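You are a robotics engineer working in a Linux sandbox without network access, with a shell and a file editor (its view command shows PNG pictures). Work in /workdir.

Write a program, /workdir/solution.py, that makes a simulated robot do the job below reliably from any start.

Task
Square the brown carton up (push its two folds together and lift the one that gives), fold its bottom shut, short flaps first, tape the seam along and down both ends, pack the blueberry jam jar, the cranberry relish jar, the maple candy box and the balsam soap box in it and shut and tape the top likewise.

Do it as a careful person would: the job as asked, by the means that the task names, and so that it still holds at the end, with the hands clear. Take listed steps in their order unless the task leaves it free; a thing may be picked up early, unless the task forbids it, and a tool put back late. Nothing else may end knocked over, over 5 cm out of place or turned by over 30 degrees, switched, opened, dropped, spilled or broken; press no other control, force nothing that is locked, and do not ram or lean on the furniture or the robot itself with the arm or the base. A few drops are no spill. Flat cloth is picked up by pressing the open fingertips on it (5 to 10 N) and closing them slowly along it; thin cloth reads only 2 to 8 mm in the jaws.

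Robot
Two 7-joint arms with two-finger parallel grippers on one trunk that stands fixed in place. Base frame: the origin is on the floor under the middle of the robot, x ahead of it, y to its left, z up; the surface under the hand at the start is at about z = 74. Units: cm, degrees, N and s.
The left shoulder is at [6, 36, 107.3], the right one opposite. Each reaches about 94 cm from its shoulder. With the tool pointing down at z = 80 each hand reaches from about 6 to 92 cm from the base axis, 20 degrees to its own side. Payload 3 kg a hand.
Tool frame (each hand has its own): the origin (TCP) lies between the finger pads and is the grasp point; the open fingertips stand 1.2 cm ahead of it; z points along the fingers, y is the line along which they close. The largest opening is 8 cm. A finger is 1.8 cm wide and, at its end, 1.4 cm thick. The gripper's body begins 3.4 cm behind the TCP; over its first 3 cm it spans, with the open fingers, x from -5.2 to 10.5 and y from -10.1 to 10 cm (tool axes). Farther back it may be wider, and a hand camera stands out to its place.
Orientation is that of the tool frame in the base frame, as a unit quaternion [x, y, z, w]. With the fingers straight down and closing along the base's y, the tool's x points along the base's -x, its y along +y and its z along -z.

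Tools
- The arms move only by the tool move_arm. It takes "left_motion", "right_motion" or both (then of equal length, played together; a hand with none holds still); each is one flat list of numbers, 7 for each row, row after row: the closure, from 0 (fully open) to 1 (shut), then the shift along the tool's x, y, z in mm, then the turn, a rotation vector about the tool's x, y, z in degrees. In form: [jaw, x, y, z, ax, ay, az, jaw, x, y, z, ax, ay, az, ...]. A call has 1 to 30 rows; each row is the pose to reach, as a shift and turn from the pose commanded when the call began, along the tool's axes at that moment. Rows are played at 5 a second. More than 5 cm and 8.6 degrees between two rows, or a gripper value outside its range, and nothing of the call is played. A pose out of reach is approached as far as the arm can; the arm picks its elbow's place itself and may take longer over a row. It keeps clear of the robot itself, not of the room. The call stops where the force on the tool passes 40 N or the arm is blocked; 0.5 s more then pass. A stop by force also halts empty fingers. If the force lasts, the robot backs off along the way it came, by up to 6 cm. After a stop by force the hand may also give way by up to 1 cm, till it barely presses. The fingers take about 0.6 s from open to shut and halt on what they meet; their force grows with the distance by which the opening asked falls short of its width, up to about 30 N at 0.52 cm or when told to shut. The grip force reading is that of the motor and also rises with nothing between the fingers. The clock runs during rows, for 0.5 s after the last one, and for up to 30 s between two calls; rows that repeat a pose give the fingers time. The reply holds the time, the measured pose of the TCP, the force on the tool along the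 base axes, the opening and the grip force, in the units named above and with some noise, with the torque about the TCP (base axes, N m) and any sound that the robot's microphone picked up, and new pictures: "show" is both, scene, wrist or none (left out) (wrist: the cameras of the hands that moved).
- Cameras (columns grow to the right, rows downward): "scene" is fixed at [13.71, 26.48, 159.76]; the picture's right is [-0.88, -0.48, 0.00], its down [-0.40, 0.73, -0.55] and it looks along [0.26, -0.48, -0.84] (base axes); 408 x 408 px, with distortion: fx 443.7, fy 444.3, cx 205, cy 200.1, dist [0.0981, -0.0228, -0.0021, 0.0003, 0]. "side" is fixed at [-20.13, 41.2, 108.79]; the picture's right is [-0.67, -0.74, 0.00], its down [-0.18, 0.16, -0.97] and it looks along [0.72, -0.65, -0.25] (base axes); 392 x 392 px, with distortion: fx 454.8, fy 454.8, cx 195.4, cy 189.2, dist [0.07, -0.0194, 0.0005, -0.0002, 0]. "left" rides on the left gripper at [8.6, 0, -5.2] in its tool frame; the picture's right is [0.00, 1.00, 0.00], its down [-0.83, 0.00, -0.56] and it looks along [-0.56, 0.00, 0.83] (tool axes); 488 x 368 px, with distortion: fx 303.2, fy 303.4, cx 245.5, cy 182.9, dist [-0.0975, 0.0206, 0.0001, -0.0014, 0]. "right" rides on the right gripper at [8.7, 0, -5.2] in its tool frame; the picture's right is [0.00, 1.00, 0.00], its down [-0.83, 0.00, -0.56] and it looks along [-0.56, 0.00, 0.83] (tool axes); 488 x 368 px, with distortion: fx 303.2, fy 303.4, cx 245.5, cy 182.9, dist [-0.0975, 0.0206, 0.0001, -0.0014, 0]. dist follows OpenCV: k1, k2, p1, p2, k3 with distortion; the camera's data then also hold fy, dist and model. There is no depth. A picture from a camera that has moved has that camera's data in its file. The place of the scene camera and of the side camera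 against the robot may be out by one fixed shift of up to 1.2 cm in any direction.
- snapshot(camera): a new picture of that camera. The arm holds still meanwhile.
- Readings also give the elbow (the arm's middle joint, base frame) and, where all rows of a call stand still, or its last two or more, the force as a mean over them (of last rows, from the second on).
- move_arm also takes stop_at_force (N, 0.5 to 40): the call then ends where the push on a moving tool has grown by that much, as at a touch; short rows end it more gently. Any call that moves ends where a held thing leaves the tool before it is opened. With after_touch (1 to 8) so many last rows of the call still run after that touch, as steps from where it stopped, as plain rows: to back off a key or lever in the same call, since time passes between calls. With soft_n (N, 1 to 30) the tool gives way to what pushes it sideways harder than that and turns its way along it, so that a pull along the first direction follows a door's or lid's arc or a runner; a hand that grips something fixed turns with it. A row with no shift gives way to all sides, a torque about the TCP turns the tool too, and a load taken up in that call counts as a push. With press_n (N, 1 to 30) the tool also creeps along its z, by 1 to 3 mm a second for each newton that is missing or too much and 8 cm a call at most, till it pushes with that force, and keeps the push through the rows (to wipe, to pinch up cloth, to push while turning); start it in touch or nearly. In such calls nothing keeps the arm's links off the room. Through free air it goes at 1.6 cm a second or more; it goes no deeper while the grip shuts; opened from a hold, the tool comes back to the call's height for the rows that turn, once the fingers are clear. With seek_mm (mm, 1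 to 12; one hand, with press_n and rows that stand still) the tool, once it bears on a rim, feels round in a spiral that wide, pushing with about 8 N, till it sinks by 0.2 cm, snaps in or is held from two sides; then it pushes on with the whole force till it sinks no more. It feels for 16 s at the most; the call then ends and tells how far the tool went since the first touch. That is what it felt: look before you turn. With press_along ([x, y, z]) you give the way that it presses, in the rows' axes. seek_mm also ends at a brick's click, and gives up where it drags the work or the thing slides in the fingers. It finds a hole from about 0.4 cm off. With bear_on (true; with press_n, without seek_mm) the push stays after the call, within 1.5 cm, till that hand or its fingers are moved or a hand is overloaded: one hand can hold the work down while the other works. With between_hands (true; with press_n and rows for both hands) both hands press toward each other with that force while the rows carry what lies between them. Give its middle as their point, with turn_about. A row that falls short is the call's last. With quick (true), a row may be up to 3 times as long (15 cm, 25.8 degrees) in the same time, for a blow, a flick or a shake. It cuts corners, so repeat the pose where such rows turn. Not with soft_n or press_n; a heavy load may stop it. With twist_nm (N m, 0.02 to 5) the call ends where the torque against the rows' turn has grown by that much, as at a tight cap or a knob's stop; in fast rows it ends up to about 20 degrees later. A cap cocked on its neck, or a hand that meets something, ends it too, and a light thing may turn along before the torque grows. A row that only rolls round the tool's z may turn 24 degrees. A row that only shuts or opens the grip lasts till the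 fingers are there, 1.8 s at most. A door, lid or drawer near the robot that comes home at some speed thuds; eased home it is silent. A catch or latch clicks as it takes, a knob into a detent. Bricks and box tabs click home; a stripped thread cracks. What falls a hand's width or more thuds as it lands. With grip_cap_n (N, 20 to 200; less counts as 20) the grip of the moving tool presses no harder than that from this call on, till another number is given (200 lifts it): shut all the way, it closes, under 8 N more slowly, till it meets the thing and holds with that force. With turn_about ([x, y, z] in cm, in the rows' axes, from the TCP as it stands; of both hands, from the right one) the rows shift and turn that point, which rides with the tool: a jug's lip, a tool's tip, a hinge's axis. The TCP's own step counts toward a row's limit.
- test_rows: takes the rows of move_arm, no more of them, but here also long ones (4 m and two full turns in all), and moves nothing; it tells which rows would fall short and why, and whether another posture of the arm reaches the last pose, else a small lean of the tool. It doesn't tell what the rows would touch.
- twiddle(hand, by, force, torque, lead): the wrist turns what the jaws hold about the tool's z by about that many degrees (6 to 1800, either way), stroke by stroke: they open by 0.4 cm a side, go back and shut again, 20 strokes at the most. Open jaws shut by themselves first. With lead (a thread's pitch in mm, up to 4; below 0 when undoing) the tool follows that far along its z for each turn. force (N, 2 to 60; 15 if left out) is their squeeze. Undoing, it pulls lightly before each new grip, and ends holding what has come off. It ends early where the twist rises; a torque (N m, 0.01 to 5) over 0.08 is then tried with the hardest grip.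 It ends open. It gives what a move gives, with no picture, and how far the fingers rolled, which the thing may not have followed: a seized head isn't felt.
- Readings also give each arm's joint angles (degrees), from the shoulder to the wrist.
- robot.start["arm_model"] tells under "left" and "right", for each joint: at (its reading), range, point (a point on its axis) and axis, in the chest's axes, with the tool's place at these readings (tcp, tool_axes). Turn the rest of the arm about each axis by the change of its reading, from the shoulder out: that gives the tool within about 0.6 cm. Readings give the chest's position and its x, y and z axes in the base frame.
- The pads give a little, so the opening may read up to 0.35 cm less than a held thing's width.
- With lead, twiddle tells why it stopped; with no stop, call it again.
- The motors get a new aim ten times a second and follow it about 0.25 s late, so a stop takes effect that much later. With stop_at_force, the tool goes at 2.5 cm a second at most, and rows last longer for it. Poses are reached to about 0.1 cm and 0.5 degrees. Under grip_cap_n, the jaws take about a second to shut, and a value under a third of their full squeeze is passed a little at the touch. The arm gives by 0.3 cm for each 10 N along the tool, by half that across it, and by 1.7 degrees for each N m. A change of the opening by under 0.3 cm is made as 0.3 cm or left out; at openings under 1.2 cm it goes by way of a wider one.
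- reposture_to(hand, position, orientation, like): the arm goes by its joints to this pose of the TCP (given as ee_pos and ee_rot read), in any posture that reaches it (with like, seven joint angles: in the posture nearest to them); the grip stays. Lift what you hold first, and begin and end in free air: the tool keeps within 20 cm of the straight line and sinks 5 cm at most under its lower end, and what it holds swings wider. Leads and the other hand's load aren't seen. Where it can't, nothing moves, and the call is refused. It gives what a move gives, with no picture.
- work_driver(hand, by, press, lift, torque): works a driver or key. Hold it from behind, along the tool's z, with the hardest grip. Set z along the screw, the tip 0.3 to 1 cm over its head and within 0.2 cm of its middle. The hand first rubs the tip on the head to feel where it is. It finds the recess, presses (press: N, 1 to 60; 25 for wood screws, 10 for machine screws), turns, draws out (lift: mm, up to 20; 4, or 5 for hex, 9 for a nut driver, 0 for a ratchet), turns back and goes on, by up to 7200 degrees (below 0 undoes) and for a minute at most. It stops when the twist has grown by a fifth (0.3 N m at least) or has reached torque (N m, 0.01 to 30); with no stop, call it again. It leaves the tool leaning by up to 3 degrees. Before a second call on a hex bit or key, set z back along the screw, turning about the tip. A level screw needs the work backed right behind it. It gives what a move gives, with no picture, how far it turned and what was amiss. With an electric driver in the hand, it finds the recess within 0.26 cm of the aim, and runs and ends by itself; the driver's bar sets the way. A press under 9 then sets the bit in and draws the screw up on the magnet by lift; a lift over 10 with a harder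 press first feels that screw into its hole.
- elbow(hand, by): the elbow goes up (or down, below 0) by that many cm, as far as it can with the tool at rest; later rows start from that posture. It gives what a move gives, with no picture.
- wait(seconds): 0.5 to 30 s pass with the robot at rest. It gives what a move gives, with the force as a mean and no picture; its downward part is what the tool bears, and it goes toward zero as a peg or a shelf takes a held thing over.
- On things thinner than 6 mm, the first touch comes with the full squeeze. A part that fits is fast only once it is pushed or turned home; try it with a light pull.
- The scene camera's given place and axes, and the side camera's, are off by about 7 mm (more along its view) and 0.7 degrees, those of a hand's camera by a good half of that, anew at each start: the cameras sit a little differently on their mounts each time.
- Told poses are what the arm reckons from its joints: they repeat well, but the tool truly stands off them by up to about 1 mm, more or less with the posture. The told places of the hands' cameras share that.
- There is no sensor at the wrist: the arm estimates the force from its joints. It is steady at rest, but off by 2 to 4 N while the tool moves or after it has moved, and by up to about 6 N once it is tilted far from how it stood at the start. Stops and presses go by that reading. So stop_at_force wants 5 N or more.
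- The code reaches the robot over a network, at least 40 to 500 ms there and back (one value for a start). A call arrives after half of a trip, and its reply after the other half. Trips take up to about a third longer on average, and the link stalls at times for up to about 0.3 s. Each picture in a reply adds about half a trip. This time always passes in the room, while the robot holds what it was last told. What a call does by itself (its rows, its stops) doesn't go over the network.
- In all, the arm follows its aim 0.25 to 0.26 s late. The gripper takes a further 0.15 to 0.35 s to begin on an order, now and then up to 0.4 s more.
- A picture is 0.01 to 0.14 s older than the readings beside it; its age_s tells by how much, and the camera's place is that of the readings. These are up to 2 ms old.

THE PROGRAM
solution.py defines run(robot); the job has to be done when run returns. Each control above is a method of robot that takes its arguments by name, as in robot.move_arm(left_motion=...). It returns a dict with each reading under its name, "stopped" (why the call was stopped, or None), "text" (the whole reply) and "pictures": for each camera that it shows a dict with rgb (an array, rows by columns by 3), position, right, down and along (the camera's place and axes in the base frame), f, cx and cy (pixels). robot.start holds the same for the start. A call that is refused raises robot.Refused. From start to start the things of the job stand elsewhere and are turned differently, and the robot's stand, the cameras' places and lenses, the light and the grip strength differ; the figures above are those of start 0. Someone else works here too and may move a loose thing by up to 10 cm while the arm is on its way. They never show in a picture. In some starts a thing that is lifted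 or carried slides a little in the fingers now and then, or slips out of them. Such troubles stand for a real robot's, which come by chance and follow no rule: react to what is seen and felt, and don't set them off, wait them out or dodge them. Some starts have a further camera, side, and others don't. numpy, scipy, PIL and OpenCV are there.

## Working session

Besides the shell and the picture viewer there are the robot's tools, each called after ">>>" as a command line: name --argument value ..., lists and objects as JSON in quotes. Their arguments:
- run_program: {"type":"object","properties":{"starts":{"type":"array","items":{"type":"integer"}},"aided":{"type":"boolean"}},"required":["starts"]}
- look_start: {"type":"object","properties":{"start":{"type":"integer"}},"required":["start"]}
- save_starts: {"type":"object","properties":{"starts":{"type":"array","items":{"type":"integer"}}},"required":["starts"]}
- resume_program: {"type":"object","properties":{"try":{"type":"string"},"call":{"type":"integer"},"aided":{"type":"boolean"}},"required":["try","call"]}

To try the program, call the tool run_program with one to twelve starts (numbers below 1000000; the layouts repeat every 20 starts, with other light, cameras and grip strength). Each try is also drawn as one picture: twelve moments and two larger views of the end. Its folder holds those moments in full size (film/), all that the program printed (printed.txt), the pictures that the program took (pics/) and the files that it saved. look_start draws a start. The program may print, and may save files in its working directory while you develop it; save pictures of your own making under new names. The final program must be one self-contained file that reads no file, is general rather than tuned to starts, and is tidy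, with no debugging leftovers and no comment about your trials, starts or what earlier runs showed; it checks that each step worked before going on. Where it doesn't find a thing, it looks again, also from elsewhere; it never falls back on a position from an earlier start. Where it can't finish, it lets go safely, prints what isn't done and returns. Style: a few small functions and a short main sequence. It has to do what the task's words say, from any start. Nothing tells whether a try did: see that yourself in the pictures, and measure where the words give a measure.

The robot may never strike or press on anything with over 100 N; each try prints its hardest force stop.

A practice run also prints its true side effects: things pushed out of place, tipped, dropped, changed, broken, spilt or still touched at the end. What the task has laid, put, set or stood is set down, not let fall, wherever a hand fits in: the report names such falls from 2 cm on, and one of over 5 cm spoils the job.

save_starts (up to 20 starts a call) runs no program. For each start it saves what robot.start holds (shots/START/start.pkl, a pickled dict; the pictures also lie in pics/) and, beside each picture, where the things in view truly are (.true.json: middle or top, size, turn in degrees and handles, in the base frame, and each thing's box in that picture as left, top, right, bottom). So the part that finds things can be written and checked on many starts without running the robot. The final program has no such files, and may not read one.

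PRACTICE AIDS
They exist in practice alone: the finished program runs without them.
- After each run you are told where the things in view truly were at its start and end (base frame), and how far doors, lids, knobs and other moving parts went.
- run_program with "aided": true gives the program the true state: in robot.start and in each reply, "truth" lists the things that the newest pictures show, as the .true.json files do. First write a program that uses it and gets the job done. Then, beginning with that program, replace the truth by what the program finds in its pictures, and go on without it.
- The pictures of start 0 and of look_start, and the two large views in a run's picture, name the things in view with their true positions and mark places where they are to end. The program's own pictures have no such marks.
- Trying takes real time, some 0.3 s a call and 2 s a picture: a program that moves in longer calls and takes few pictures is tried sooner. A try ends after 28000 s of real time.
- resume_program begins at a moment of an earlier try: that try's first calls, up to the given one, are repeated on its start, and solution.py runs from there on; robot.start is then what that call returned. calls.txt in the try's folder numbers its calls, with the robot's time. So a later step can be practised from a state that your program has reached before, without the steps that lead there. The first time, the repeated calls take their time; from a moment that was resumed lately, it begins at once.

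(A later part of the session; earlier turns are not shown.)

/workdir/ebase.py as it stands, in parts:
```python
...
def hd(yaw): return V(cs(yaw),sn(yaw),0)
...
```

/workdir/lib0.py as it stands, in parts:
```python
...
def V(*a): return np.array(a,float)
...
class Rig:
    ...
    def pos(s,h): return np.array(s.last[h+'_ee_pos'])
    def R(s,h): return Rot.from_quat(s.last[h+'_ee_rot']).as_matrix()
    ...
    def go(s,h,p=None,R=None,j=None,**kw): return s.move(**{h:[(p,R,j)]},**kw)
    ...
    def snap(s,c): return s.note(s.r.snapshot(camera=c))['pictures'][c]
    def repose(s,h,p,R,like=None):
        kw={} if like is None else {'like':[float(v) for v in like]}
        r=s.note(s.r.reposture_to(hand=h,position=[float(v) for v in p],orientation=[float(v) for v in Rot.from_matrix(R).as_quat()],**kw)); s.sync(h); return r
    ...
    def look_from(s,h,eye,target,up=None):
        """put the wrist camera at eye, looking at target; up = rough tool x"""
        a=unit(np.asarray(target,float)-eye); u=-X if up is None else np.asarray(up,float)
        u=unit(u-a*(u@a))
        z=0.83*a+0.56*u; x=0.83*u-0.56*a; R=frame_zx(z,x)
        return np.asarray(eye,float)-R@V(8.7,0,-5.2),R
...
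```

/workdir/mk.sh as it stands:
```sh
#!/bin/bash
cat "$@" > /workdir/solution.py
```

View /workdir/tmp/a.png

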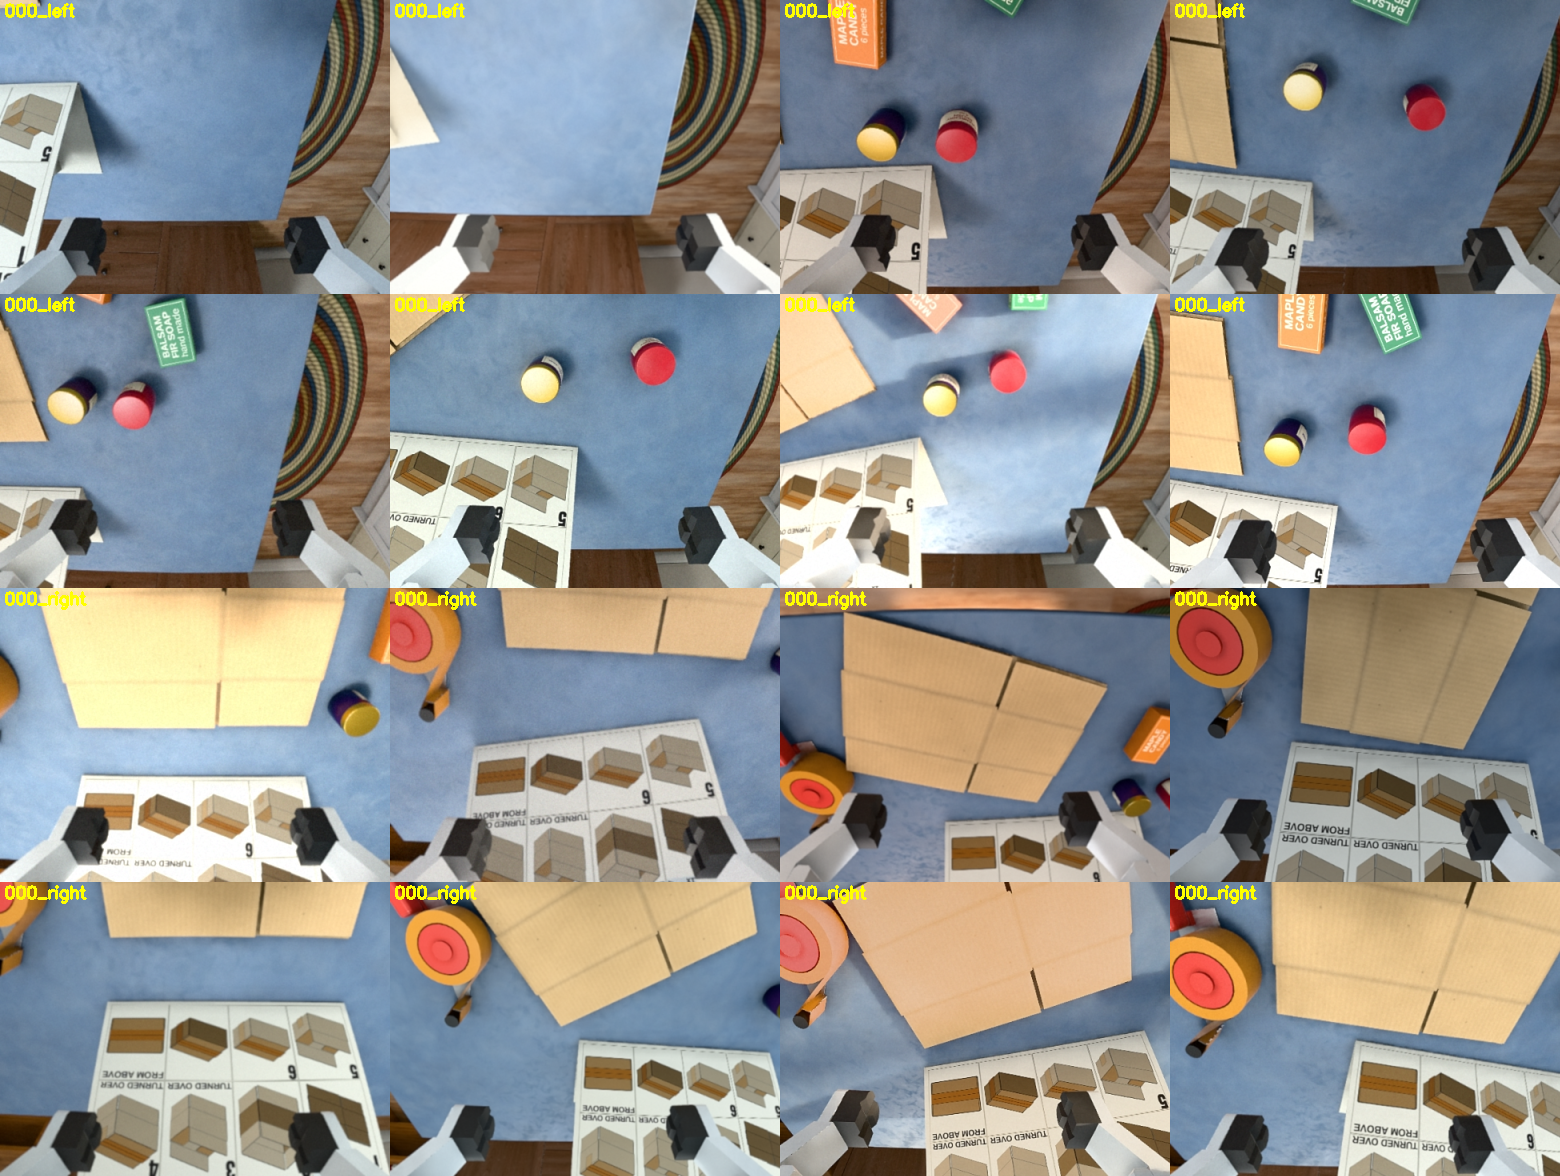

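```bash
cd /workdir
cat > e25.py <<'E'
def run(robot):
    g=Rig(robot); log=[]
    like={'left':[10,10,10,100,0,100,20],'right':[-10,10,-10,100,0,100,-20]}
    def shot(h,tag,eye,target=None,up=None,swing=False):
        eye=np.array(eye,float); p,R=g.look_from(h,eye,eye-Z if target is None else target,up)
        try:
            if swing: g.repose(h,p,R,like[h])
            else: g.go(h,p,R,0,step=4.5)
        except robot.Refused as e: print(tag,'refused',e); return
        c=g.snap(h); log.append((h,tag,{k:v for k,v in c.items()},g.pos(h),g.R(h)))
    shot('right','survey',(44,-44,120),swing=True); shot('left','survey',(44,10,120),swing=True)
    t=g.truth['brown carton']; m=V(*t['centre'])+7.5*hd(t['yaw'])
    shot('right','A',m+Z*42); shot('right','B',m+V(0,22,32),m,Y)
    t=g.truth['red tape gun']; shot('right','gun',V(*t['centre'][:2],106)+V(2,0,0))
    g.go('right',V(46,-60,110),step=4.5)
    shot('left','B',m+V(0,22,32),m,Y); shot('left','A',m+Z*42)
    for n in('blueberry jam jar','maple candy box','balsam soap box','cranberry relish jar'):
        if n in g.truth: shot('left',n,V(*g.truth[n]['centre'][:2],101))
    import pickle; pickle.dump((log,g.truth),open('views.pkl','wb'))
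E
./mk.sh lib0.py ebase.py e25.py
```

```text
(no output)
```

>>> run_program --starts '[20,23,24,26,28,29,31,33,15,39]' --aided true

```text
start 20: the program ran to its end; ended at 31 s after 23 calls; force stops 0; side effects: none; picture: runs/044_start20/film.png
truly, at the start (base frame, cm): brown carton middle [43.0, -19.0, 74.2], turned -90.0 degrees; blueberry jam jar middle [52.2, -3.2, 76.8], turned -174.0 degrees; brown carton inside top [38.0, -19.0, 81.8], turned -90.0 degrees; cranberry relish jar middle [48.5, 9.6, 76.8], turned 71.0 degrees; maple candy box middle [40.1, 0.4, 75.5], turned -177.0 degrees; balsam soap box middle [35.4, 9.4, 75.5], turned -167.0 degrees; brown carton back top flap middle [52.4, -34.0, 75.1], turned to 0.0 degrees (shut 90.0, open 0.0); brown carton right top flap middle [52.0, -37.5, 74.4], turned to -0.0 degrees (shut 90.0, open 0.0); brown carton back wall middle [43.0, -34.0, 75.1], turned to 178.0 degrees (shut 90.0, open 0.0); carton leaflet middle [77.0, -26.5, 87.3], turned -90.0 degrees; brown carton right wall middle [43.0, -37.5, 74.4], turned to 2.0 degrees (shut 90.0, open 0.0); red tape gun middle [44.5, -59.5, 76.9], turned 10.0 degrees; brown carton front top flap middle [52.4, -19.0, 74.2], turned to 0.0 degrees (shut 90.0, open 0.0); brown carton right bottom flap middle [34.0, -37.5, 74.4], turned to -0.0 degrees (shut 90.0, open 0.0); brown carton back bottom flap middle [33.6, -34.0, 75.1], turned to 0.0 degrees (shut 90.0, open 0.0); brown carton left top flap middle [52.0, -15.5, 74.8], turned to 0.0 degrees (shut 90.0, open 0.0)
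truly, at the end (base frame, cm): brown carton middle [43.0, -19.0, 74.2], turned -90.0 degrees; blueberry jam jar middle [52.2, -3.2, 76.8], turned -174.0 degrees; brown carton inside top [38.0, -19.0, 81.8], turned -90.0 degrees; cranberry relish jar middle [48.5, 9.6, 76.8], turned 71.0 degrees; maple candy box middle [40.1, 0.4, 75.5], turned -177.0 degrees; balsam soap box middle [35.4, 9.4, 75.5], turned -167.0 degrees; brown carton left top flap middle [52.0, -15.5, 74.8], turned to 0.0 degrees (shut 90.0, open 0.0); brown carton left wall middle [43.0, -15.5, 74.8], turned to 2.0 degrees (shut 90.0, open 0.0); red tape gun middle [44.5, -59.5, 76.9], turned 10.0 degrees; brown carton front top flap middle [52.4, -19.0, 74.2], turned to 0.0 degrees (shut 90.0, open 0.0); brown carton left bottom flap middle [34.0, -15.5, 74.8], turned to 0.0 degrees (shut 90.0, open 0.0); brown carton front bottom flap middle [33.6, -19.0, 74.2], turned to 0.0 degrees (shut 90.0, open 0.0); brown carton right wall middle [43.0, -37.5, 74.4], turned to 2.0 degrees (shut 90.0, open 0.0); brown carton right top flap middle [52.0, -37.5, 74.4], turned to -0.0 degrees (shut 90.0, open 0.0); brown carton back wall middle [43.0, -34.0, 75.1], turned to 178.0 degrees (shut 90.0, open 0.0); brown carton right bottom flap middle [34.0, -37.5, 74.4], turned to -0.0 degrees (shut 90.0, open 0.0)
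truly, parts that move: brown carton back top flap turns from 90 (shut) to 0 (open) degrees: 0 at the start, 0 to 0 on the way, 0 at the end; brown carton right top flap turns from 90 (shut) to 0 (open) degrees: -0 at the start, -0 to -0 on the way, -0 at the end; brown carton back wall turns from 90 (shut) to 0 (open) degrees: 178 at the start, 178 to 178 on the way, 178 at the end; brown carton right wall turns from 90 (shut) to 0 (open) degrees: 2 at the start, 2 to 2 on the way, 2 at the end; brown carton front top flap turns from 90 (shut) to 0 (open) degrees: 0 at the start, 0 to 0 on the way, 0 at the end; brown carton right bottom flap turns from 90 (shut) to 0 (open) degrees: -0 at the start, -0 to -0 on the way, -0 at the end; brown carton back bottom flap turns from 90 (shut) to 0 (open) degrees: 0 at the start, 0 to 0 on the way, 0 at the end; brown carton left top flap turns from 90 (shut) to 0 (open) degrees: 0 at the start, 0 to 0 on the way, 0 at the end
TEXT ['left hand out of reach, approached as far as the arm can: row 9 (row 9: the arm is stretched; short by 0.8 cm and 4.0 degrees)']
REACH ['left hand out of reach, approached as far as the arm can: row 9 (row 9: the arm is stretched; short by 0.8 cm and 4.0 degrees)']

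start 23: the program ran to its end; ended at 33 s after 23 calls; force stops 0; side effects: none; picture: runs/044_start23/film.png
truly, at the start (base frame, cm): blueberry jam jar middle [50.2, -1.8, 76.8], turned -100.0 degrees; brown carton inside top [32.0, -19.0, 81.8], turned -93.0 degrees; cranberry relish jar middle [47.2, 15.4, 76.8], turned -37.0 degrees; maple candy box middle [37.0, 0.2, 75.5], turned 63.0 degrees; balsam soap box middle [34.6, 12.6, 75.5], turned -128.0 degrees; brown carton back top flap middle [45.6, -34.7, 75.1], turned to 0.0 degrees (shut 90.0, open 0.0); brown carton right top flap middle [45.0, -38.2, 74.4], turned to -0.0 degrees (shut 90.0, open 0.0); carton leaflet middle [74.0, -33.3, 87.3], turned -82.0 degrees; brown carton back wall middle [36.2, -34.2, 75.1], turned to 178.0 degrees (shut 90.0, open 0.0); brown carton right wall middle [36.0, -37.7, 74.4], turned to 2.0 degrees (shut 90.0, open 0.0); red tape gun middle [42.7, -59.9, 76.9], turned 25.0 degrees; brown carton front top flap middle [46.3, -19.7, 74.2], turned to 0.0 degrees (shut 90.0, open 0.0); brown carton left top flap middle [46.1, -16.2, 74.8], turned to 0.0 degrees (shut 90.0, open 0.0); brown carton back bottom flap middle [26.8, -33.7, 75.1], turned to 0.0 degrees (shut 90.0, open 0.0); brown carton right bottom flap middle [27.1, -37.3, 74.4], turned to -0.0 degrees (shut 90.0, open 0.0); brown carton left wall middle [37.1, -15.7, 74.8], turned to 2.0 degrees (shut 90.0, open 0.0)
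truly, at the end (base frame, cm): brown carton middle [37.0, -19.2, 74.2], turned -93.0 degrees; blueberry jam jar middle [50.2, -1.8, 76.8], turned -100.0 degrees; brown carton inside top [32.0, -19.0, 81.8], turned -93.0 degrees; cranberry relish jar middle [47.2, 15.4, 76.8], turned -37.0 degrees; maple candy box middle [37.0, 0.2, 75.5], turned 63.0 degrees; balsam soap box middle [34.6, 12.6, 75.5], turned -128.0 degrees; red tape gun middle [42.7, -59.9, 76.9], turned 25.0 degrees; brown carton left top flap middle [46.1, -16.2, 74.8], turned to 0.0 degrees (shut 90.0, open 0.0); brown carton left wall middle [37.1, -15.7, 74.8], turned to 2.0 degrees (shut 90.0, open 0.0); brown carton front top flap middle [46.3, -19.7, 74.2], turned to 0.0 degrees (shut 90.0, open 0.0); brown carton right top flap middle [45.0, -38.2, 74.4], turned to -0.0 degrees (shut 90.0, open 0.0); brown carton left bottom flap middle [28.2, -15.3, 74.8], turned to 0.0 degrees (shut 90.0, open 0.0); brown carton back top flap middle [45.6, -34.7, 75.1], turned to 0.0 degrees (shut 90.0, open 0.0); brown carton right wall middle [36.0, -37.7, 74.4], turned to 2.0 degrees (shut 90.0, open 0.0); brown carton back wall middle [36.2, -34.2, 75.1], turned to 178.0 degrees (shut 90.0, open 0.0)
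truly, parts that move: brown carton back top flap turns from 90 (shut) to 0 (open) degrees: 0 at the start, 0 to 0 on the way, 0 at the end; brown carton right top flap turns from 90 (shut) to 0 (open) degrees: -0 at the start, -0 to -0 on the way, -0 at the end; brown carton back wall turns from 90 (shut) to 0 (open) degrees: 178 at the start, 178 to 178 on the way, 178 at the end; brown carton right wall turns from 90 (shut) to 0 (open) degrees: 2 at the start, 2 to 2 on the way, 2 at the end; brown carton front top flap turns from 90 (shut) to 0 (open) degrees: 0 at the start, 0 to 0 on the way, 0 at the end; brown carton left top flap turns from 90 (shut) to 0 (open) degrees: 0 at the start, 0 to 0 on the way, 0 at the end; brown carton back bottom flap turns from 90 (shut) to 0 (open) degrees: 0 at the start, 0 to 0 on the way, 0 at the end; brown carton right bottom flap turns from 90 (shut) to 0 (open) degrees: -0 at the start, -0 to -0 on the way, -0 at the end
TEXT ['left hand out of reach, approached as far as the arm can: row 12 (row 12: the arm is stretched; short by 0.7 cm and 3.0 degrees)']
REACH ['left hand out of reach, approached as far as the arm can: row 12 (row 12: the arm is stretched; short by 0.7 cm and 3.0 degrees)']

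start 24: the program ran to its end; ended at 27 s after 23 calls; force stops 0; side effects: none; picture: runs/044_start24/film.png
truly, at the start (base frame, cm): brown carton middle [40.5, -11.3, 74.2], turned -101.0 degrees; blueberry jam jar middle [51.6, 14.1, 76.8], turned 64.0 degrees; brown carton inside top [35.6, -10.3, 81.8], turned -101.0 degrees; cranberry relish jar middle [51.6, 25.6, 76.8], turned -179.0 degrees; maple candy box middle [40.8, 9.9, 75.5], turned 135.0 degrees; balsam soap box middle [36.6, 19.6, 75.5], turned -4.0 degrees; carton leaflet middle [72.4, -17.2, 87.3], turned -97.0 degrees; brown carton back top flap middle [46.9, -27.7, 75.1], turned to 0.0 degrees (shut 90.0, open 0.0); brown carton front top flap middle [49.7, -13.0, 74.2], turned to 0.0 degrees (shut 90.0, open 0.0); brown carton right top flap middle [45.9, -31.1, 74.4], turned to -0.0 degrees (shut 90.0, open 0.0); brown carton left top flap middle [50.0, -9.5, 74.8], turned to 0.0 degrees (shut 90.0, open 0.0); brown carton back wall middle [37.7, -26.0, 75.1], turned to 178.0 degrees (shut 90.0, open 0.0); brown carton right wall middle [37.0, -29.5, 74.4], turned to 2.0 degrees (shut 90.0, open 0.0); brown carton left wall middle [41.1, -7.8, 74.8], turned to 2.0 degrees (shut 90.0, open 0.0); red tape gun middle [42.4, -49.3, 76.9], turned 12.0 degrees; brown carton back bottom flap middle [28.5, -24.2, 75.1], turned to 0.0 degrees (shut 90.0, open 0.0)
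truly, at the end (base frame, cm): brown carton middle [40.5, -11.3, 74.2], turned -101.0 degrees; blueberry jam jar middle [51.6, 14.1, 76.8], turned 64.0 degrees; brown carton inside top [35.6, -10.3, 81.8], turned -101.0 degrees; cranberry relish jar middle [51.6, 25.6, 76.8], turned -179.0 degrees; maple candy box middle [40.8, 9.9, 75.5], turned 135.0 degrees; balsam soap box middle [36.6, 19.6, 75.5], turned -4.0 degrees; red tape gun middle [42.4, -49.3, 76.9], turned 12.0 degrees; brown carton left top flap middle [50.0, -9.5, 74.8], turned to 0.0 degrees (shut 90.0, open 0.0); brown carton left wall middle [41.1, -7.8, 74.8], turned to 2.0 degrees (shut 90.0, open 0.0); brown carton front top flap middle [49.7, -13.0, 74.2], turned to 0.0 degrees (shut 90.0, open 0.0); brown carton left bottom flap middle [32.3, -6.1, 74.8], turned to 0.0 degrees (shut 90.0, open 0.0)
truly, parts that move: brown carton back top flap turns from 90 (shut) to 0 (open) degrees: 0 at the start, 0 to 0 on the way, 0 at the end; brown carton front top flap turns from 90 (shut) to 0 (open) degrees: 0 at the start, 0 to 0 on the way, 0 at the end; brown carton right top flap turns from 90 (shut) to 0 (open) degrees: -0 at the start, -0 to -0 on the way, -0 at the end; brown carton left top flap turns from 90 (shut) to 0 (open) degrees: 0 at the start, 0 to 0 on the way, 0 at the end; brown carton back wall turns from 90 (shut) to 0 (open) degrees: 178 at the start, 178 to 178 on the way, 178 at the end; brown carton right wall turns from 90 (shut) to 0 (open) degrees: 2 at the start, 2 to 2 on the way, 2 at the end; brown carton left wall turns from 90 (shut) to 0 (open) degrees: 2 at the start, 2 to 2 on the way, 2 at the end; brown carton back bottom flap turns from 90 (shut) to 0 (open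) degrees: 0 at the start, 0 to 0 on the way, 0 at the end

start 26: the program ran to its end; ended at 29 s after 23 calls; force stops 0; side effects: none; picture: runs/044_start26/film.png
truly, at the start (base frame, cm): brown carton middle [61.3, -20.5, 74.2], turned -106.0 degrees; blueberry jam jar middle [73.5, 4.1, 76.8], turned 84.0 degrees; brown carton inside top [56.5, -19.1, 81.8], turned -106.0 degrees; cranberry relish jar middle [73.7, 14.0, 76.8], turned -109.0 degrees; maple candy box middle [60.0, 3.6, 75.5], turned 170.0 degrees; balsam soap box middle [55.7, 18.1, 75.5], turned 60.0 degrees; brown carton back bottom flap middle [48.2, -32.3, 75.1], turned to 0.0 degrees (shut 90.0, open 0.0); brown carton back wall middle [57.3, -34.9, 75.1], turned to 178.0 degrees (shut 90.0, open 0.0); brown carton front bottom flap middle [52.3, -17.9, 74.2], turned to 0.0 degrees (shut 90.0, open 0.0); brown carton left bottom flap middle [53.6, -14.6, 74.8], turned to 0.0 degrees (shut 90.0, open 0.0); brown carton left wall middle [62.3, -17.1, 74.8], turned to 2.0 degrees (shut 90.0, open 0.0); brown carton back top flap middle [66.3, -37.4, 75.1], turned to 0.0 degrees (shut 90.0, open 0.0); brown carton front top flap middle [70.4, -23.0, 74.2], turned to 0.0 degrees (shut 90.0, open 0.0); brown carton left top flap middle [70.9, -19.5, 74.8], turned to 0.0 degrees (shut 90.0, open 0.0); red tape gun middle [65.5, -55.4, 76.9], turned 10.0 degrees
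truly, at the end (base frame, cm): brown carton middle [61.3, -20.5, 74.2], turned -106.0 degrees; blueberry jam jar middle [73.5, 4.1, 76.8], turned 84.0 degrees; brown carton inside top [56.5, -19.1, 81.8], turned -106.0 degrees; cranberry relish jar middle [73.7, 14.0, 76.8], turned -109.0 degrees; maple candy box middle [60.0, 3.6, 75.5], turned 170.0 degrees; balsam soap box middle [55.7, 18.1, 75.5], turned 60.0 degrees; carton leaflet middle [91.4, -11.0, 87.3], turned -87.0 degrees; brown carton left wall middle [62.3, -17.1, 74.8], turned to 2.0 degrees (shut 90.0, open 0.0); brown carton left bottom flap middle [53.6, -14.6, 74.8], turned to 0.0 degrees (shut 90.0, open 0.0); brown carton left top flap middle [70.9, -19.5, 74.8], turned to 0.0 degrees (shut 90.0, open 0.0); red tape gun middle [65.5, -55.4, 76.9], turned 10.0 degrees; brown carton front bottom flap middle [52.3, -17.9, 74.2], turned to 0.0 degrees (shut 90.0, open 0.0); brown carton front top flap middle [70.4, -23.0, 74.2], turned to 0.0 degrees (shut 90.0, open 0.0); brown carton right wall middle [56.3, -38.3, 74.4], turned to 2.0 degrees (shut 90.0, open 0.0); brown carton right bottom flap middle [47.6, -35.8, 74.4], turned to -0.0 degrees (shut 90.0, open 0.0); brown carton back wall middle [57.3, -34.9, 75.1], turned to 178.0 degrees (shut 90.0, open 0.0)
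truly, parts that move: brown carton back bottom flap turns from 90 (shut) to 0 (open) degrees: 0 at the start, 0 to 0 on the way, 0 at the end; brown carton back wall turns from 90 (shut) to 0 (open) degrees: 178 at the start, 178 to 178 on the way, 178 at the end; brown carton front bottom flap turns from 90 (shut) to 0 (open) degrees: 0 at the start, 0 to 0 on the way, 0 at the end; brown carton left bottom flap turns from 90 (shut) to 0 (open) degrees: 0 at the start, 0 to 0 on the way, 0 at the end; brown carton left wall turns from 90 (shut) to 0 (open) degrees: 2 at the start, 2 to 2 on the way, 2 at the end; brown carton back top flap turns from 90 (shut) to 0 (open) degrees: 0 at the start, 0 to 0 on the way, 0 at the end; brown carton front top flap turns from 90 (shut) to 0 (open) degrees: 0 at the start, 0 to 0 on the way, 0 at the end; brown carton left top flap turns from 90 (shut) to 0 (open) degrees: 0 at the start, 0 to 0 on the way, 0 at the end
TEXT ['right hand out of reach, approached as far as the arm can: row 12 (row 12: the arm is stretched; short by 2.0 cm and 4.0 degrees)']
REACH ['right hand out of reach, approached as far as the arm can: row 12 (row 12: the arm is stretched; short by 2.0 cm and 4.0 degrees)']
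TEXT ['left hand out of reach, approached as far as the arm can: row 3 (row 3: the arm is stretched; short by 0.6 cm and 3.0 degrees)']
REACH ['left hand out of reach, approached as far as the arm can: row 3 (row 3: the arm is stretched; short by 0.6 cm and 3.0 degrees)']
TEXT ['left hand out of reach, approached as far as the arm can: row 1 (row 1: the arm is stretched; short by 2.0 cm and 5.0 degrees)']
REACH ['left hand out of reach, approached as far as the arm can: row 1 (row 1: the arm is stretched; short by 2.0 cm and 5.0 degrees)']
TEXT ['left hand out of reach, approached as far as the arm can: row 4 (row 4: the arm is stretched; short by 3.8 cm and 0.0 degrees)']
REACH ['left hand out of reach, approached as far as the arm can: row 4 (row 4: the arm is stretched; short by 3.8 cm and 0.0 degrees)']

start 28: the program ran to its end; ended at 35 s after 23 calls; force stops 0; side effects: none; picture: runs/044_start28/film.png
truly, at the start (base frame, cm): blueberry jam jar middle [57.8, 3.2, 76.8], turned -20.0 degrees; brown carton inside top [37.0, -15.8, 81.8], turned -80.0 degrees; cranberry relish jar middle [55.2, 12.6, 76.8], turned 150.0 degrees; maple candy box middle [39.0, 4.0, 75.5], turned -80.0 degrees; balsam soap box middle [45.0, 17.3, 75.5], turned 51.0 degrees; brown carton back top flap middle [53.8, -28.0, 75.1], turned to 0.0 degrees (shut 90.0, open 0.0); brown carton front top flap middle [51.2, -13.3, 74.2], turned to 0.0 degrees (shut 90.0, open 0.0); brown carton back wall middle [44.6, -29.7, 75.1], turned to 178.0 degrees (shut 90.0, open 0.0); brown carton left top flap middle [50.2, -9.9, 74.8], turned to 0.0 degrees (shut 90.0, open 0.0); brown carton right wall middle [45.2, -33.1, 74.4], turned to 2.0 degrees (shut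 90.0, open 0.0); carton leaflet middle [82.2, -13.7, 87.3], turned -100.0 degrees; brown carton left wall middle [41.3, -11.4, 74.8], turned to 2.0 degrees (shut 90.0, open 0.0); brown carton back bottom flap middle [35.3, -31.3, 75.1], turned to 0.0 degrees (shut 90.0, open 0.0); brown carton right bottom flap middle [36.3, -34.7, 74.4], turned to -0.0 degrees (shut 90.0, open 0.0); red tape gun middle [48.0, -50.5, 76.9], turned 24.0 degrees; brown carton front bottom flap middle [32.7, -16.5, 74.2], turned to 0.0 degrees (shut 90.0, open 0.0)
truly, at the end (base frame, cm): brown carton middle [41.9, -14.9, 74.2], turned -80.0 degrees; blueberry jam jar middle [57.8, 3.2, 76.8], turned -20.0 degrees; brown carton inside top [37.0, -15.8, 81.8], turned -80.0 degrees; cranberry relish jar middle [55.2, 12.6, 76.8], turned 150.0 degrees; maple candy box middle [39.0, 4.0, 75.5], turned -80.0 degrees; balsam soap box middle [45.0, 17.3, 75.5], turned 51.0 degrees; brown carton left top flap middle [50.2, -9.9, 74.8], turned to 0.0 degrees (shut 90.0, open 0.0); brown carton front top flap middle [51.2, -13.3, 74.2], turned to 0.0 degrees (shut 90.0, open 0.0); brown carton left wall middle [41.3, -11.4, 74.8], turned to 2.0 degrees (shut 90.0, open 0.0); red tape gun middle [48.0, -50.5, 76.9], turned 24.0 degrees; carton leaflet middle [82.2, -13.7, 87.3], turned -100.0 degrees; brown carton left bottom flap middle [32.5, -13.0, 74.8], turned to 0.0 degrees (shut 90.0, open 0.0); brown carton front bottom flap middle [32.7, -16.5, 74.2], turned to 0.0 degrees (shut 90.0, open 0.0); brown carton back top flap middle [53.8, -28.0, 75.1], turned to 0.0 degrees (shut 90.0, open 0.0); brown carton right wall middle [45.2, -33.1, 74.4], turned to 2.0 degrees (shut 90.0, open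 0.0); brown carton right bottom flap middle [36.3, -34.7, 74.4], turned to -0.0 degrees (shut 90.0, open 0.0)
truly, parts that move: brown carton back top flap turns from 90 (shut) to 0 (open) degrees: 0 at the start, 0 to 0 on the way, 0 at the end; brown carton front top flap turns from 90 (shut) to 0 (open) degrees: 0 at the start, 0 to 0 on the way, 0 at the end; brown carton back wall turns from 90 (shut) to 0 (open) degrees: 178 at the start, 178 to 178 on the way, 178 at the end; brown carton left top flap turns from 90 (shut) to 0 (open) degrees: 0 at the start, 0 to 0 on the way, 0 at the end; brown carton right wall turns from 90 (shut) to 0 (open) degrees: 2 at the start, 2 to 2 on the way, 2 at the end; brown carton left wall turns from 90 (shut) to 0 (open) degrees: 2 at the start, 2 to 2 on the way, 2 at the end; brown carton back bottom flap turns from 90 (shut) to 0 (open) degrees: 0 at the start, 0 to 0 on the way, 0 at the end; brown carton right bottom flap turns from 90 (shut) to 0 (open) degrees: -0 at the start, -0 to -0 on the way, -0 at the end
TEXT ['left hand out of reach, approached as far as the arm can: row 11 (row 11: the arm is stretched; short by 0.6 cm and 3.0 degrees)']
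REACH ['left hand out of reach, approached as far as the arm can: row 11 (row 11: the arm is stretched; short by 0.6 cm and 3.0 degrees)']

start 29: the program ran to its end; ended at 36 s after 23 calls; force stops 0; side effects: none; picture: runs/044_start29/film.png
truly, at the start (base frame, cm): brown carton middle [38.8, -10.1, 74.2], turned -11.0 degrees; blueberry jam jar middle [50.5, 13.7, 76.8], turned -41.0 degrees; brown carton inside top [37.9, -15.0, 81.8], turned -11.0 degrees; cranberry relish jar middle [53.7, 30.1, 76.8], turned 58.0 degrees; maple candy box middle [32.8, 12.5, 75.5], turned 161.0 degrees; balsam soap box middle [39.4, 24.3, 75.5], turned -111.0 degrees; brown carton back bottom flap middle [51.7, -22.2, 75.1], turned to 0.0 degrees (shut 90.0, open 0.0); red tape gun middle [45.2, -37.3, 76.9], turned 14.0 degrees; brown carton back wall middle [53.5, -13.0, 75.1], turned to 178.0 degrees (shut 90.0, open 0.0); carton leaflet middle [77.7, -10.6, 87.3], turned -97.0 degrees; brown carton right top flap middle [58.7, -4.9, 74.4], turned to -0.0 degrees (shut 90.0, open 0.0); brown carton back top flap middle [55.4, -3.8, 75.1], turned to 0.0 degrees (shut 90.0, open 0.0); brown carton front bottom flap middle [37.0, -19.3, 74.2], turned to 0.0 degrees (shut 90.0, open 0.0); brown carton left bottom flap middle [33.6, -18.2, 74.8], turned to 0.0 degrees (shut 90.0, open 0.0); brown carton left wall middle [35.4, -9.4, 74.8], turned to 2.0 degrees (shut 90.0, open 0.0); brown carton front top flap middle [40.7, -0.9, 74.2], turned to 0.0 degrees (shut 90.0, open 0.0)
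truly, at the end (base frame, cm): brown carton middle [38.8, -10.1, 74.2], turned -11.0 degrees; blueberry jam jar middle [50.5, 13.7, 76.8], turned -41.0 degrees; brown carton inside top [37.9, -15.0, 81.8], turned -11.0 degrees; cranberry relish jar middle [53.7, 30.1, 76.8], turned 58.0 degrees; maple candy box middle [32.8, 12.5, 75.5], turned 161.0 degrees; balsam soap box middle [39.4, 24.3, 75.5], turned -111.0 degrees; brown carton back top flap middle [55.4, -3.8, 75.1], turned to 0.0 degrees (shut 90.0, open 0.0); brown carton right top flap middle [58.7, -4.9, 74.4], turned to -0.0 degrees (shut 90.0, open 0.0); brown carton front top flap middle [40.7, -0.9, 74.2], turned to 0.0 degrees (shut 90.0, open 0.0); brown carton left top flap middle [37.1, -0.6, 74.8], turned to 0.0 degrees (shut 90.0, open 0.0); red tape gun middle [45.2, -37.3, 76.9], turned 14.0 degrees
truly, parts that move: brown carton back bottom flap turns from 90 (shut) to 0 (open) degrees: 0 at the start, 0 to 0 on the way, 0 at the end; brown carton back wall turns from 90 (shut) to 0 (open) degrees: 178 at the start, 178 to 178 on the way, 178 at the end; brown carton right top flap turns from 90 (shut) to 0 (open) degrees: -0 at the start, -0 to -0 on the way, -0 at the end; brown carton back top flap turns from 90 (shut) to 0 (open) degrees: 0 at the start, 0 to 0 on the way, 0 at the end; brown carton front bottom flap turns from 90 (shut) to 0 (open) degrees: 0 at the start, 0 to 0 on the way, 0 at the end; brown carton left bottom flap turns from 90 (shut) to 0 (open) degrees: 0 at the start, 0 to 0 on the way, 0 at the end; brown carton left wall turns from 90 (shut) to 0 (open) degrees: 2 at the start, 2 to 2 on the way, 2 at the end; brown carton front top flap turns from 90 (shut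) to 0 (open) degrees: 0 at the start, 0 to 0 on the way, 0 at the end
TEXT ['right hand out of reach, approached as far as the arm can: row 9 (row 9: the arm would meet the other arm; short by 1.4 cm and 9.0 degrees)']
REACH ['right hand out of reach, approached as far as the arm can: row 9 (row 9: the arm would meet the other arm; short by 1.4 cm and 9.0 degrees)']

start 31: the program ran to its end; ended at 31 s after 23 calls; force stops 0; side effects: none; picture: runs/044_start31/film.png
truly, at the start (base frame, cm): brown carton middle [48.0, -4.0, 74.2], turned -90.0 degrees; blueberry jam jar middle [52.2, 15.1, 76.8], turned 102.0 degrees; brown carton inside top [43.0, -4.0, 81.8], turned -90.0 degrees; cranberry relish jar middle [53.1, 24.0, 76.8], turned -40.0 degrees; maple candy box middle [36.0, 18.7, 75.5], turned 67.0 degrees; balsam soap box middle [43.7, 29.7, 75.5], turned -169.0 degrees; brown carton back top flap middle [57.4, -19.0, 75.1], turned to 0.0 degrees (shut 90.0, open 0.0); carton leaflet middle [82.0, -11.5, 87.3], turned -90.0 degrees; brown carton right top flap middle [57.0, -22.5, 74.4], turned to -0.0 degrees (shut 90.0, open 0.0); brown carton front top flap middle [57.4, -4.0, 74.2], turned to 0.0 degrees (shut 90.0, open 0.0); brown carton back wall middle [48.0, -19.0, 75.1], turned to 178.0 degrees (shut 90.0, open 0.0); brown carton left top flap middle [57.0, -0.5, 74.8], turned to 0.0 degrees (shut 90.0, open 0.0); brown carton right wall middle [48.0, -22.5, 74.4], turned to 2.0 degrees (shut 90.0, open 0.0); brown carton left wall middle [48.0, -0.5, 74.8], turned to 2.0 degrees (shut 90.0, open 0.0); brown carton back bottom flap middle [38.6, -19.0, 75.1], turned to 0.0 degrees (shut 90.0, open 0.0);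 brown carton right bottom flap middle [39.0, -22.5, 74.4], turned to -0.0 degrees (shut 90.0, open 0.0)
truly, at the end (base frame, cm): brown carton middle [48.0, -4.0, 74.2], turned -90.0 degrees; blueberry jam jar middle [52.2, 15.1, 76.8], turned 102.0 degrees; brown carton inside top [43.0, -4.0, 81.8], turned -90.0 degrees; cranberry relish jar middle [53.1, 24.0, 76.8], turned -40.0 degrees; maple candy box middle [36.0, 18.7, 75.5], turned 67.0 degrees; balsam soap box middle [43.7, 29.7, 75.5], turned -169.0 degrees; brown carton left top flap middle [57.0, -0.5, 74.8], turned to 0.0 degrees (shut 90.0, open 0.0); brown carton left wall middle [48.0, -0.5, 74.8], turned to 2.0 degrees (shut 90.0, open 0.0); brown carton front top flap middle [57.4, -4.0, 74.2], turned to 0.0 degrees (shut 90.0, open 0.0); brown carton left bottom flap middle [39.0, -0.5, 74.8], turned to 0.0 degrees (shut 90.0, open 0.0); red tape gun middle [49.5, -44.5, 76.9], turned 10.0 degrees; brown carton front bottom flap middle [38.6, -4.0, 74.2], turned to 0.0 degrees (shut 90.0, open 0.0); carton leaflet middle [82.0, -11.5, 87.3], turned -90.0 degrees
truly, parts that move: brown carton back top flap turns from 90 (shut) to 0 (open) degrees: 0 at the start, 0 to 0 on the way, 0 at the end; brown carton right top flap turns from 90 (shut) to 0 (open) degrees: -0 at the start, -0 to -0 on the way, -0 at the end; brown carton front top flap turns from 90 (shut) to 0 (open) degrees: 0 at the start, 0 to 0 on the way, 0 at the end; brown carton back wall turns from 90 (shut) to 0 (open) degrees: 178 at the start, 178 to 178 on the way, 178 at the end; brown carton left top flap turns from 90 (shut) to 0 (open) degrees: 0 at the start, 0 to 0 on the way, 0 at the end; brown carton right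 wall turns from 90 (shut) to 0 (open) degrees: 2 at the start, 2 to 2 on the way, 2 at the end; brown carton left wall turns from 90 (shut) to 0 (open) degrees: 2 at the start, 2 to 2 on the way, 2 at the end; brown carton back bottom flap turns from 90 (shut) to 0 (open) degrees: 0 at the start, 0 to 0 on the way, 0 at the end
TEXT ['right hand out of reach, approached as far as the arm can: row 8 (row 8: the arm would meet the other arm; short by 0.8 cm and 5.0 degrees)']
REACH ['right hand out of reach, approached as far as the arm can: row 8 (row 8: the arm would meet the other arm; short by 0.8 cm and 5.0 degrees)']

start 33: the program ran to its end; ended at 25 s after 23 calls; force stops 0; side effects: none; picture: runs/044_start33/film.png
truly, at the start (base frame, cm): brown carton middle [41.9, -29.7, 74.2], turned -62.0 degrees; blueberry jam jar middle [59.5, -5.6, 76.8], turned -173.0 degrees; brown carton inside top [37.5, -32.1, 81.8], turned -62.0 degrees; cranberry relish jar middle [56.8, 9.3, 76.8], turned -96.0 degrees; maple candy box middle [38.3, -6.7, 75.5], turned 148.0 degrees; balsam soap box middle [43.2, 3.9, 75.5], turned -96.0 degrees; brown carton back wall middle [49.0, -42.9, 75.1], turned to 178.0 degrees (shut 90.0, open 0.0); brown carton back top flap middle [57.3, -38.4, 75.1], turned to 0.0 degrees (shut 90.0, open 0.0); brown carton back bottom flap middle [40.7, -47.3, 75.1], turned to 0.0 degrees (shut 90.0, open 0.0); brown carton left wall middle [40.2, -26.6, 74.8], turned to 2.0 degrees (shut 90.0, open 0.0); brown carton front top flap middle [50.1, -25.3, 74.2], turned to 0.0 degrees (shut 90.0, open 0.0); brown carton right bottom flap middle [42.7, -50.3, 74.4], turned to -0.0 degrees (shut 90.0, open 0.0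); brown carton left top flap middle [48.1, -22.3, 74.8], turned to 0.0 degrees (shut 90.0, open 0.0); brown carton front bottom flap middle [33.6, -34.2, 74.2], turned to 0.0 degrees (shut 90.0, open 0.0); brown carton left bottom flap middle [32.3, -30.9, 74.8], turned to 0.0 degrees (shut 90.0, open 0.0); carton leaflet middle [80.9, -22.7, 87.3], turned -95.0 degrees
truly, at the end (base frame, cm): brown carton middle [41.9, -29.7, 74.2], turned -62.0 degrees; blueberry jam jar middle [59.5, -5.6, 76.8], turned -173.0 degrees; brown carton inside top [37.5, -32.1, 81.8], turned -62.0 degrees; cranberry relish jar middle [56.8, 9.3, 76.8], turned -96.0 degrees; maple candy box middle [38.3, -6.7, 75.5], turned 148.0 degrees; balsam soap box middle [43.2, 3.9, 75.5], turned -96.0 degrees; red tape gun middle [46.7, -63.8, 76.9], turned 19.0 degrees; brown carton right bottom flap middle [42.7, -50.3, 74.4], turned to -0.0 degrees (shut 90.0, open 0.0); brown carton back bottom flap middle [40.7, -47.3, 75.1], turned to 0.0 degrees (shut 90.0, open 0.0); brown carton left top flap middle [48.1, -22.3, 74.8], turned to 0.0 degrees (shut 90.0, open 0.0); carton leaflet middle [80.9, -22.7, 87.3], turned -95.0 degrees; brown carton back wall middle [49.0, -42.9, 75.1], turned to 178.0 degrees (shut 90.0, open 0.0); brown carton front top flap middle [50.1, -25.3, 74.2], turned to 0.0 degrees (shut 90.0, open 0.0); brown carton back top flap middle [57.3, -38.4, 75.1], turned to 0.0 degrees (shut 90.0, open 0.0); brown carton left wall middle [40.2, -26.6, 74.8], turned to 2.0 degrees (shut 90.0, open 0.0)
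truly, parts that move: brown carton back wall turns from 90 (shut) to 0 (open) degrees: 178 at the start, 178 to 178 on the way, 178 at the end; brown carton back top flap turns from 90 (shut) to 0 (open) degrees: 0 at the start, 0 to 0 on the way, 0 at the end; brown carton back bottom flap turns from 90 (shut) to 0 (open) degrees: 0 at the start, 0 to 0 on the way, 0 at the end; brown carton left wall turns from 90 (shut) to 0 (open) degrees: 2 at the start, 2 to 2 on the way, 2 at the end; brown carton front top flap turns from 90 (shut) to 0 (open) degrees: 0 at the start, 0 to 0 on the way, 0 at the end; brown carton right bottom flap turns from 90 (shut) to 0 (open) degrees: -0 at the start, -0 to -0 on the way, -0 at the end; brown carton left top flap turns from 90 (shut) to 0 (open) degrees: 0 at the start, 0 to 0 on the way, 0 at the end; brown carton front bottom flap turns from 90 (shut) to 0 (open) degrees: 0 at the start, 0 to 0 on the way, 0 at the end
TEXT ['left hand out of reach, approached as far as the arm can: row 4 (row 4: the arm is stretched; short by 0.6 cm and 3.0 degrees)']
REACH ['left hand out of reach, approached as far as the arm can: row 4 (row 4: the arm is stretched; short by 0.6 cm and 3.0 degrees)']
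TEXT ['left hand out of reach, approached as far as the arm can: row 7 (row 7: the arm is stretched; short by 3.3 cm and 7.0 degrees)']
REACH ['left hand out of reach, approached as far as the arm can: row 7 (row 7: the arm is stretched; short by 3.3 cm and 7.0 degrees)']

start 15: the program ran to its end; ended at 37 s after 23 calls; force stops 0; side effects: none; picture: runs/044_start15/film.png
truly, at the start (base frame, cm): brown carton middle [48.3, -14.9, 74.2], turned -69.0 degrees; blueberry jam jar middle [56.4, 11.4, 76.8], turned -106.0 degrees; brown carton inside top [43.6, -16.7, 81.8], turned -69.0 degrees; cranberry relish jar middle [52.5, 21.4, 76.8], turned 79.0 degrees; maple candy box middle [42.3, 9.9, 75.5], turned -136.0 degrees; balsam soap box middle [40.4, 23.8, 75.5], turned 1.0 degrees; brown carton back wall middle [53.6, -28.9, 75.1], turned to 178.0 degrees (shut 90.0, open 0.0); brown carton back bottom flap middle [44.9, -32.3, 75.1], turned to 0.0 degrees (shut 90.0, open 0.0); brown carton right wall middle [54.9, -32.2, 74.4], turned to 2.0 degrees (shut 90.0, open 0.0); brown carton back top flap middle [62.4, -25.5, 75.1], turned to 0.0 degrees (shut 90.0, open 0.0); brown carton right bottom flap middle [46.5, -35.4, 74.4], turned to -0.0 degrees (shut 90.0, open 0.0); brown carton left wall middle [47.0, -11.6, 74.8], turned to 2.0 degrees (shut 90.0, open 0.0); brown carton right top flap middle [63.3, -29.0, 74.4], turned to -0.0 degrees (shut 90.0, open 0.0); brown carton front bottom flap middle [39.5, -18.3, 74.2], turned to 0.0 degrees (shut 90.0, open 0.0); brown carton left bottom flap middle [38.6, -14.8, 74.8], turned to 0.0 degrees (shut 90.0, open 0.0); brown carton front top flap middle [57.0, -11.5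, 74.2], turned to 0.0 degrees (shut 90.0, open 0.0)
truly, at the end (base frame, cm): brown carton middle [48.3, -14.9, 74.2], turned -69.0 degrees; blueberry jam jar middle [56.4, 11.4, 76.8], turned -106.0 degrees; brown carton inside top [43.6, -16.7, 81.8], turned -69.0 degrees; cranberry relish jar middle [52.5, 21.4, 76.8], turned 79.0 degrees; maple candy box middle [42.3, 9.9, 75.5], turned -136.0 degrees; balsam soap box middle [40.4, 23.8, 75.5], turned 1.0 degrees; brown carton left top flap middle [55.4, -8.4, 74.8], turned to 0.0 degrees (shut 90.0, open 0.0); red tape gun middle [46.3, -50.2, 76.9], turned 14.0 degrees; brown carton front top flap middle [57.0, -11.5, 74.2], turned to 0.0 degrees (shut 90.0, open 0.0); brown carton left wall middle [47.0, -11.6, 74.8], turned to 2.0 degrees (shut 90.0, open 0.0); carton leaflet middle [80.1, -12.5, 87.3], turned -78.0 degrees; brown carton right bottom flap middle [46.5, -35.4, 74.4], turned to -0.0 degrees (shut 90.0, open 0.0); brown carton left bottom flap middle [38.6, -14.8, 74.8], turned to 0.0 degrees (shut 90.0, open 0.0); brown carton back bottom flap middle [44.9, -32.3, 75.1], turned to 0.0 degrees (shut 90.0, open 0.0)
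truly, parts that move: brown carton back wall turns from 90 (shut) to 0 (open) degrees: 178 at the start, 178 to 178 on the way, 178 at the end; brown carton back bottom flap turns from 90 (shut) to 0 (open) degrees: 0 at the start, 0 to 0 on the way, 0 at the end; brown carton right wall turns from 90 (shut) to 0 (open) degrees: 2 at the start, 2 to 2 on the way, 2 at the end; brown carton back top flap turns from 90 (shut) to 0 (open) degrees: 0 at the start, 0 to 0 on the way, 0 at the end; brown carton right bottom flap turns from 90 (shut) to 0 (open) degrees: -0 at the start, -0 to -0 on the way, -0 at the end; brown carton left wall turns from 90 (shut) to 0 (open) degrees: 2 at the start, 2 to 2 on the way, 2 at the end; brown carton right top flap turns from 90 (shut) to 0 (open) degrees: -0 at the start, -0 to -0 on the way, -0 at the end; brown carton front bottom flap turns from 90 (shut) to 0 (open) degrees: 0 at the start, 0 to 0 on the way, 0 at the end
TEXT ['left hand out of reach, approached as far as the arm can: row 8 (row 8: the arm is stretched; short by 1.1 cm and 6.0 degrees)']
REACH ['left hand out of reach, approached as far as the arm can: row 8 (row 8: the arm is stretched; short by 1.1 cm and 6.0 degrees)']

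start 39: the program ran to its end; ended at 34 s after 23 calls; force stops 0; side effects: none; picture: runs/044_start39/film.png
truly, at the start (base frame, cm): brown carton middle [54.5, -25.4, 74.2], turned -100.0 degrees; blueberry jam jar middle [60.2, -6.7, 76.8], turned 143.0 degrees; brown carton inside top [49.6, -24.6, 81.8], turned -100.0 degrees; cranberry relish jar middle [58.0, 5.2, 76.8], turned 168.0 degrees; maple candy box middle [42.6, -2.1, 75.5], turned 170.0 degrees; balsam soap box middle [43.2, 7.8, 75.5], turned -155.0 degrees; brown carton back wall middle [51.9, -40.2, 75.1], turned to 178.0 degrees (shut 90.0, open 0.0); brown carton back bottom flap middle [42.7, -38.6, 75.1], turned to 0.0 degrees (shut 90.0, open 0.0); brown carton right wall middle [51.3, -43.7, 74.4], turned to 2.0 degrees (shut 90.0, open 0.0); brown carton right bottom flap middle [42.4, -42.1, 74.4], turned to -0.0 degrees (shut 90.0, open 0.0); brown carton back top flap middle [61.1, -41.8, 75.1], turned to 0.0 degrees (shut 90.0, open 0.0); brown carton right top flap middle [60.1, -45.2, 74.4], turned to -0.0 degrees (shut 90.0, open 0.0); red tape gun middle [52.5, -60.6, 76.9], turned 2.0 degrees; brown carton front bottom flap middle [45.3, -23.8, 74.2], turned to 0.0 degrees (shut 90.0, open 0.0); brown carton left bottom flap middle [46.3, -20.4, 74.8], turned to 0.0 degrees (shut 90.0, open 0.0); brown carton left wall middle [55.1, -22.0, 74.8], turned to 2.0 degrees (shut 90.0, open 0.0)
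truly, at the end (base frame, cm): brown carton middle [54.5, -25.4, 74.2], turned -100.0 degrees; blueberry jam jar middle [60.2, -6.7, 76.8], turned 143.0 degrees; brown carton inside top [49.6, -24.6, 81.8], turned -100.0 degrees; cranberry relish jar middle [58.0, 5.2, 76.8], turned 168.0 degrees; maple candy box middle [42.6, -2.1, 75.5], turned 170.0 degrees; balsam soap box middle [43.2, 7.8, 75.5], turned -155.0 degrees; brown carton left wall middle [55.1, -22.0, 74.8], turned to 2.0 degrees (shut 90.0, open 0.0); brown carton left top flap middle [64.0, -23.5, 74.8], turned to 0.0 degrees (shut 90.0, open 0.0); red tape gun middle [52.5, -60.6, 76.9], turned 2.0 degrees; brown carton left bottom flap middle [46.3, -20.4, 74.8], turned to 0.0 degrees (shut 90.0, open 0.0); carton leaflet middle [82.2, -23.0, 87.3], turned -102.0 degrees; brown carton front top flap middle [63.7, -27.1, 74.2], turned to 0.0 degrees (shut 90.0, open 0.0); brown carton front bottom flap middle [45.3, -23.8, 74.2], turned to 0.0 degrees (shut 90.0, open 0.0); brown carton right wall middle [51.3, -43.7, 74.4], turned to 2.0 degrees (shut 90.0, open 0.0); brown carton right bottom flap middle [42.4, -42.1, 74.4], turned to -0.0 degrees (shut 90.0, open 0.0); brown carton back wall middle [51.9, -40.2, 75.1], turned to 178.0 degrees (shut 90.0, open 0.0)
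truly, parts that move: brown carton back wall turns from 90 (shut) to 0 (open) degrees: 178 at the start, 178 to 178 on the way, 178 at the end; brown carton back bottom flap turns from 90 (shut) to 0 (open) degrees: 0 at the start, 0 to 0 on the way, 0 at the end; brown carton right wall turns from 90 (shut) to 0 (open) degrees: 2 at the start, 2 to 2 on the way, 2 at the end; brown carton right bottom flap turns from 90 (shut) to 0 (open) degrees: -0 at the start, -0 to -0 on the way, -0 at the end; brown carton back top flap turns from 90 (shut) to 0 (open) degrees: 0 at the start, 0 to 0 on the way, 0 at the end; brown carton right top flap turns from 90 (shut) to 0 (open) degrees: -0 at the start, -0 to -0 on the way, -0 at the end; brown carton front bottom flap turns from 90 (shut) to 0 (open) degrees: 0 at the start, 0 to 0 on the way, 0 at the end; brown carton left bottom flap turns from 90 (shut) to 0 (open) degrees: 0 at the start, 0 to 0 on the way, 0 at the end
TEXT ['left hand out of reach, approached as far as the arm can: row 3 (row 3: the arm is stretched; short by 0.4 cm and 2.0 degrees)']
REACH ['left hand out of reach, approached as far as the arm can: row 3 (row 3: the arm is stretched; short by 0.4 cm and 2.0 degrees)']
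TEXT ['left hand out of reach, approached as far as the arm can: row 2 (row 2: the arm is stretched; short by 2.1 cm and 7.0 degrees)']
REACH ['left hand out of reach, approached as far as the arm can: row 2 (row 2: the arm is stretched; short by 2.1 cm and 7.0 degrees)']
```

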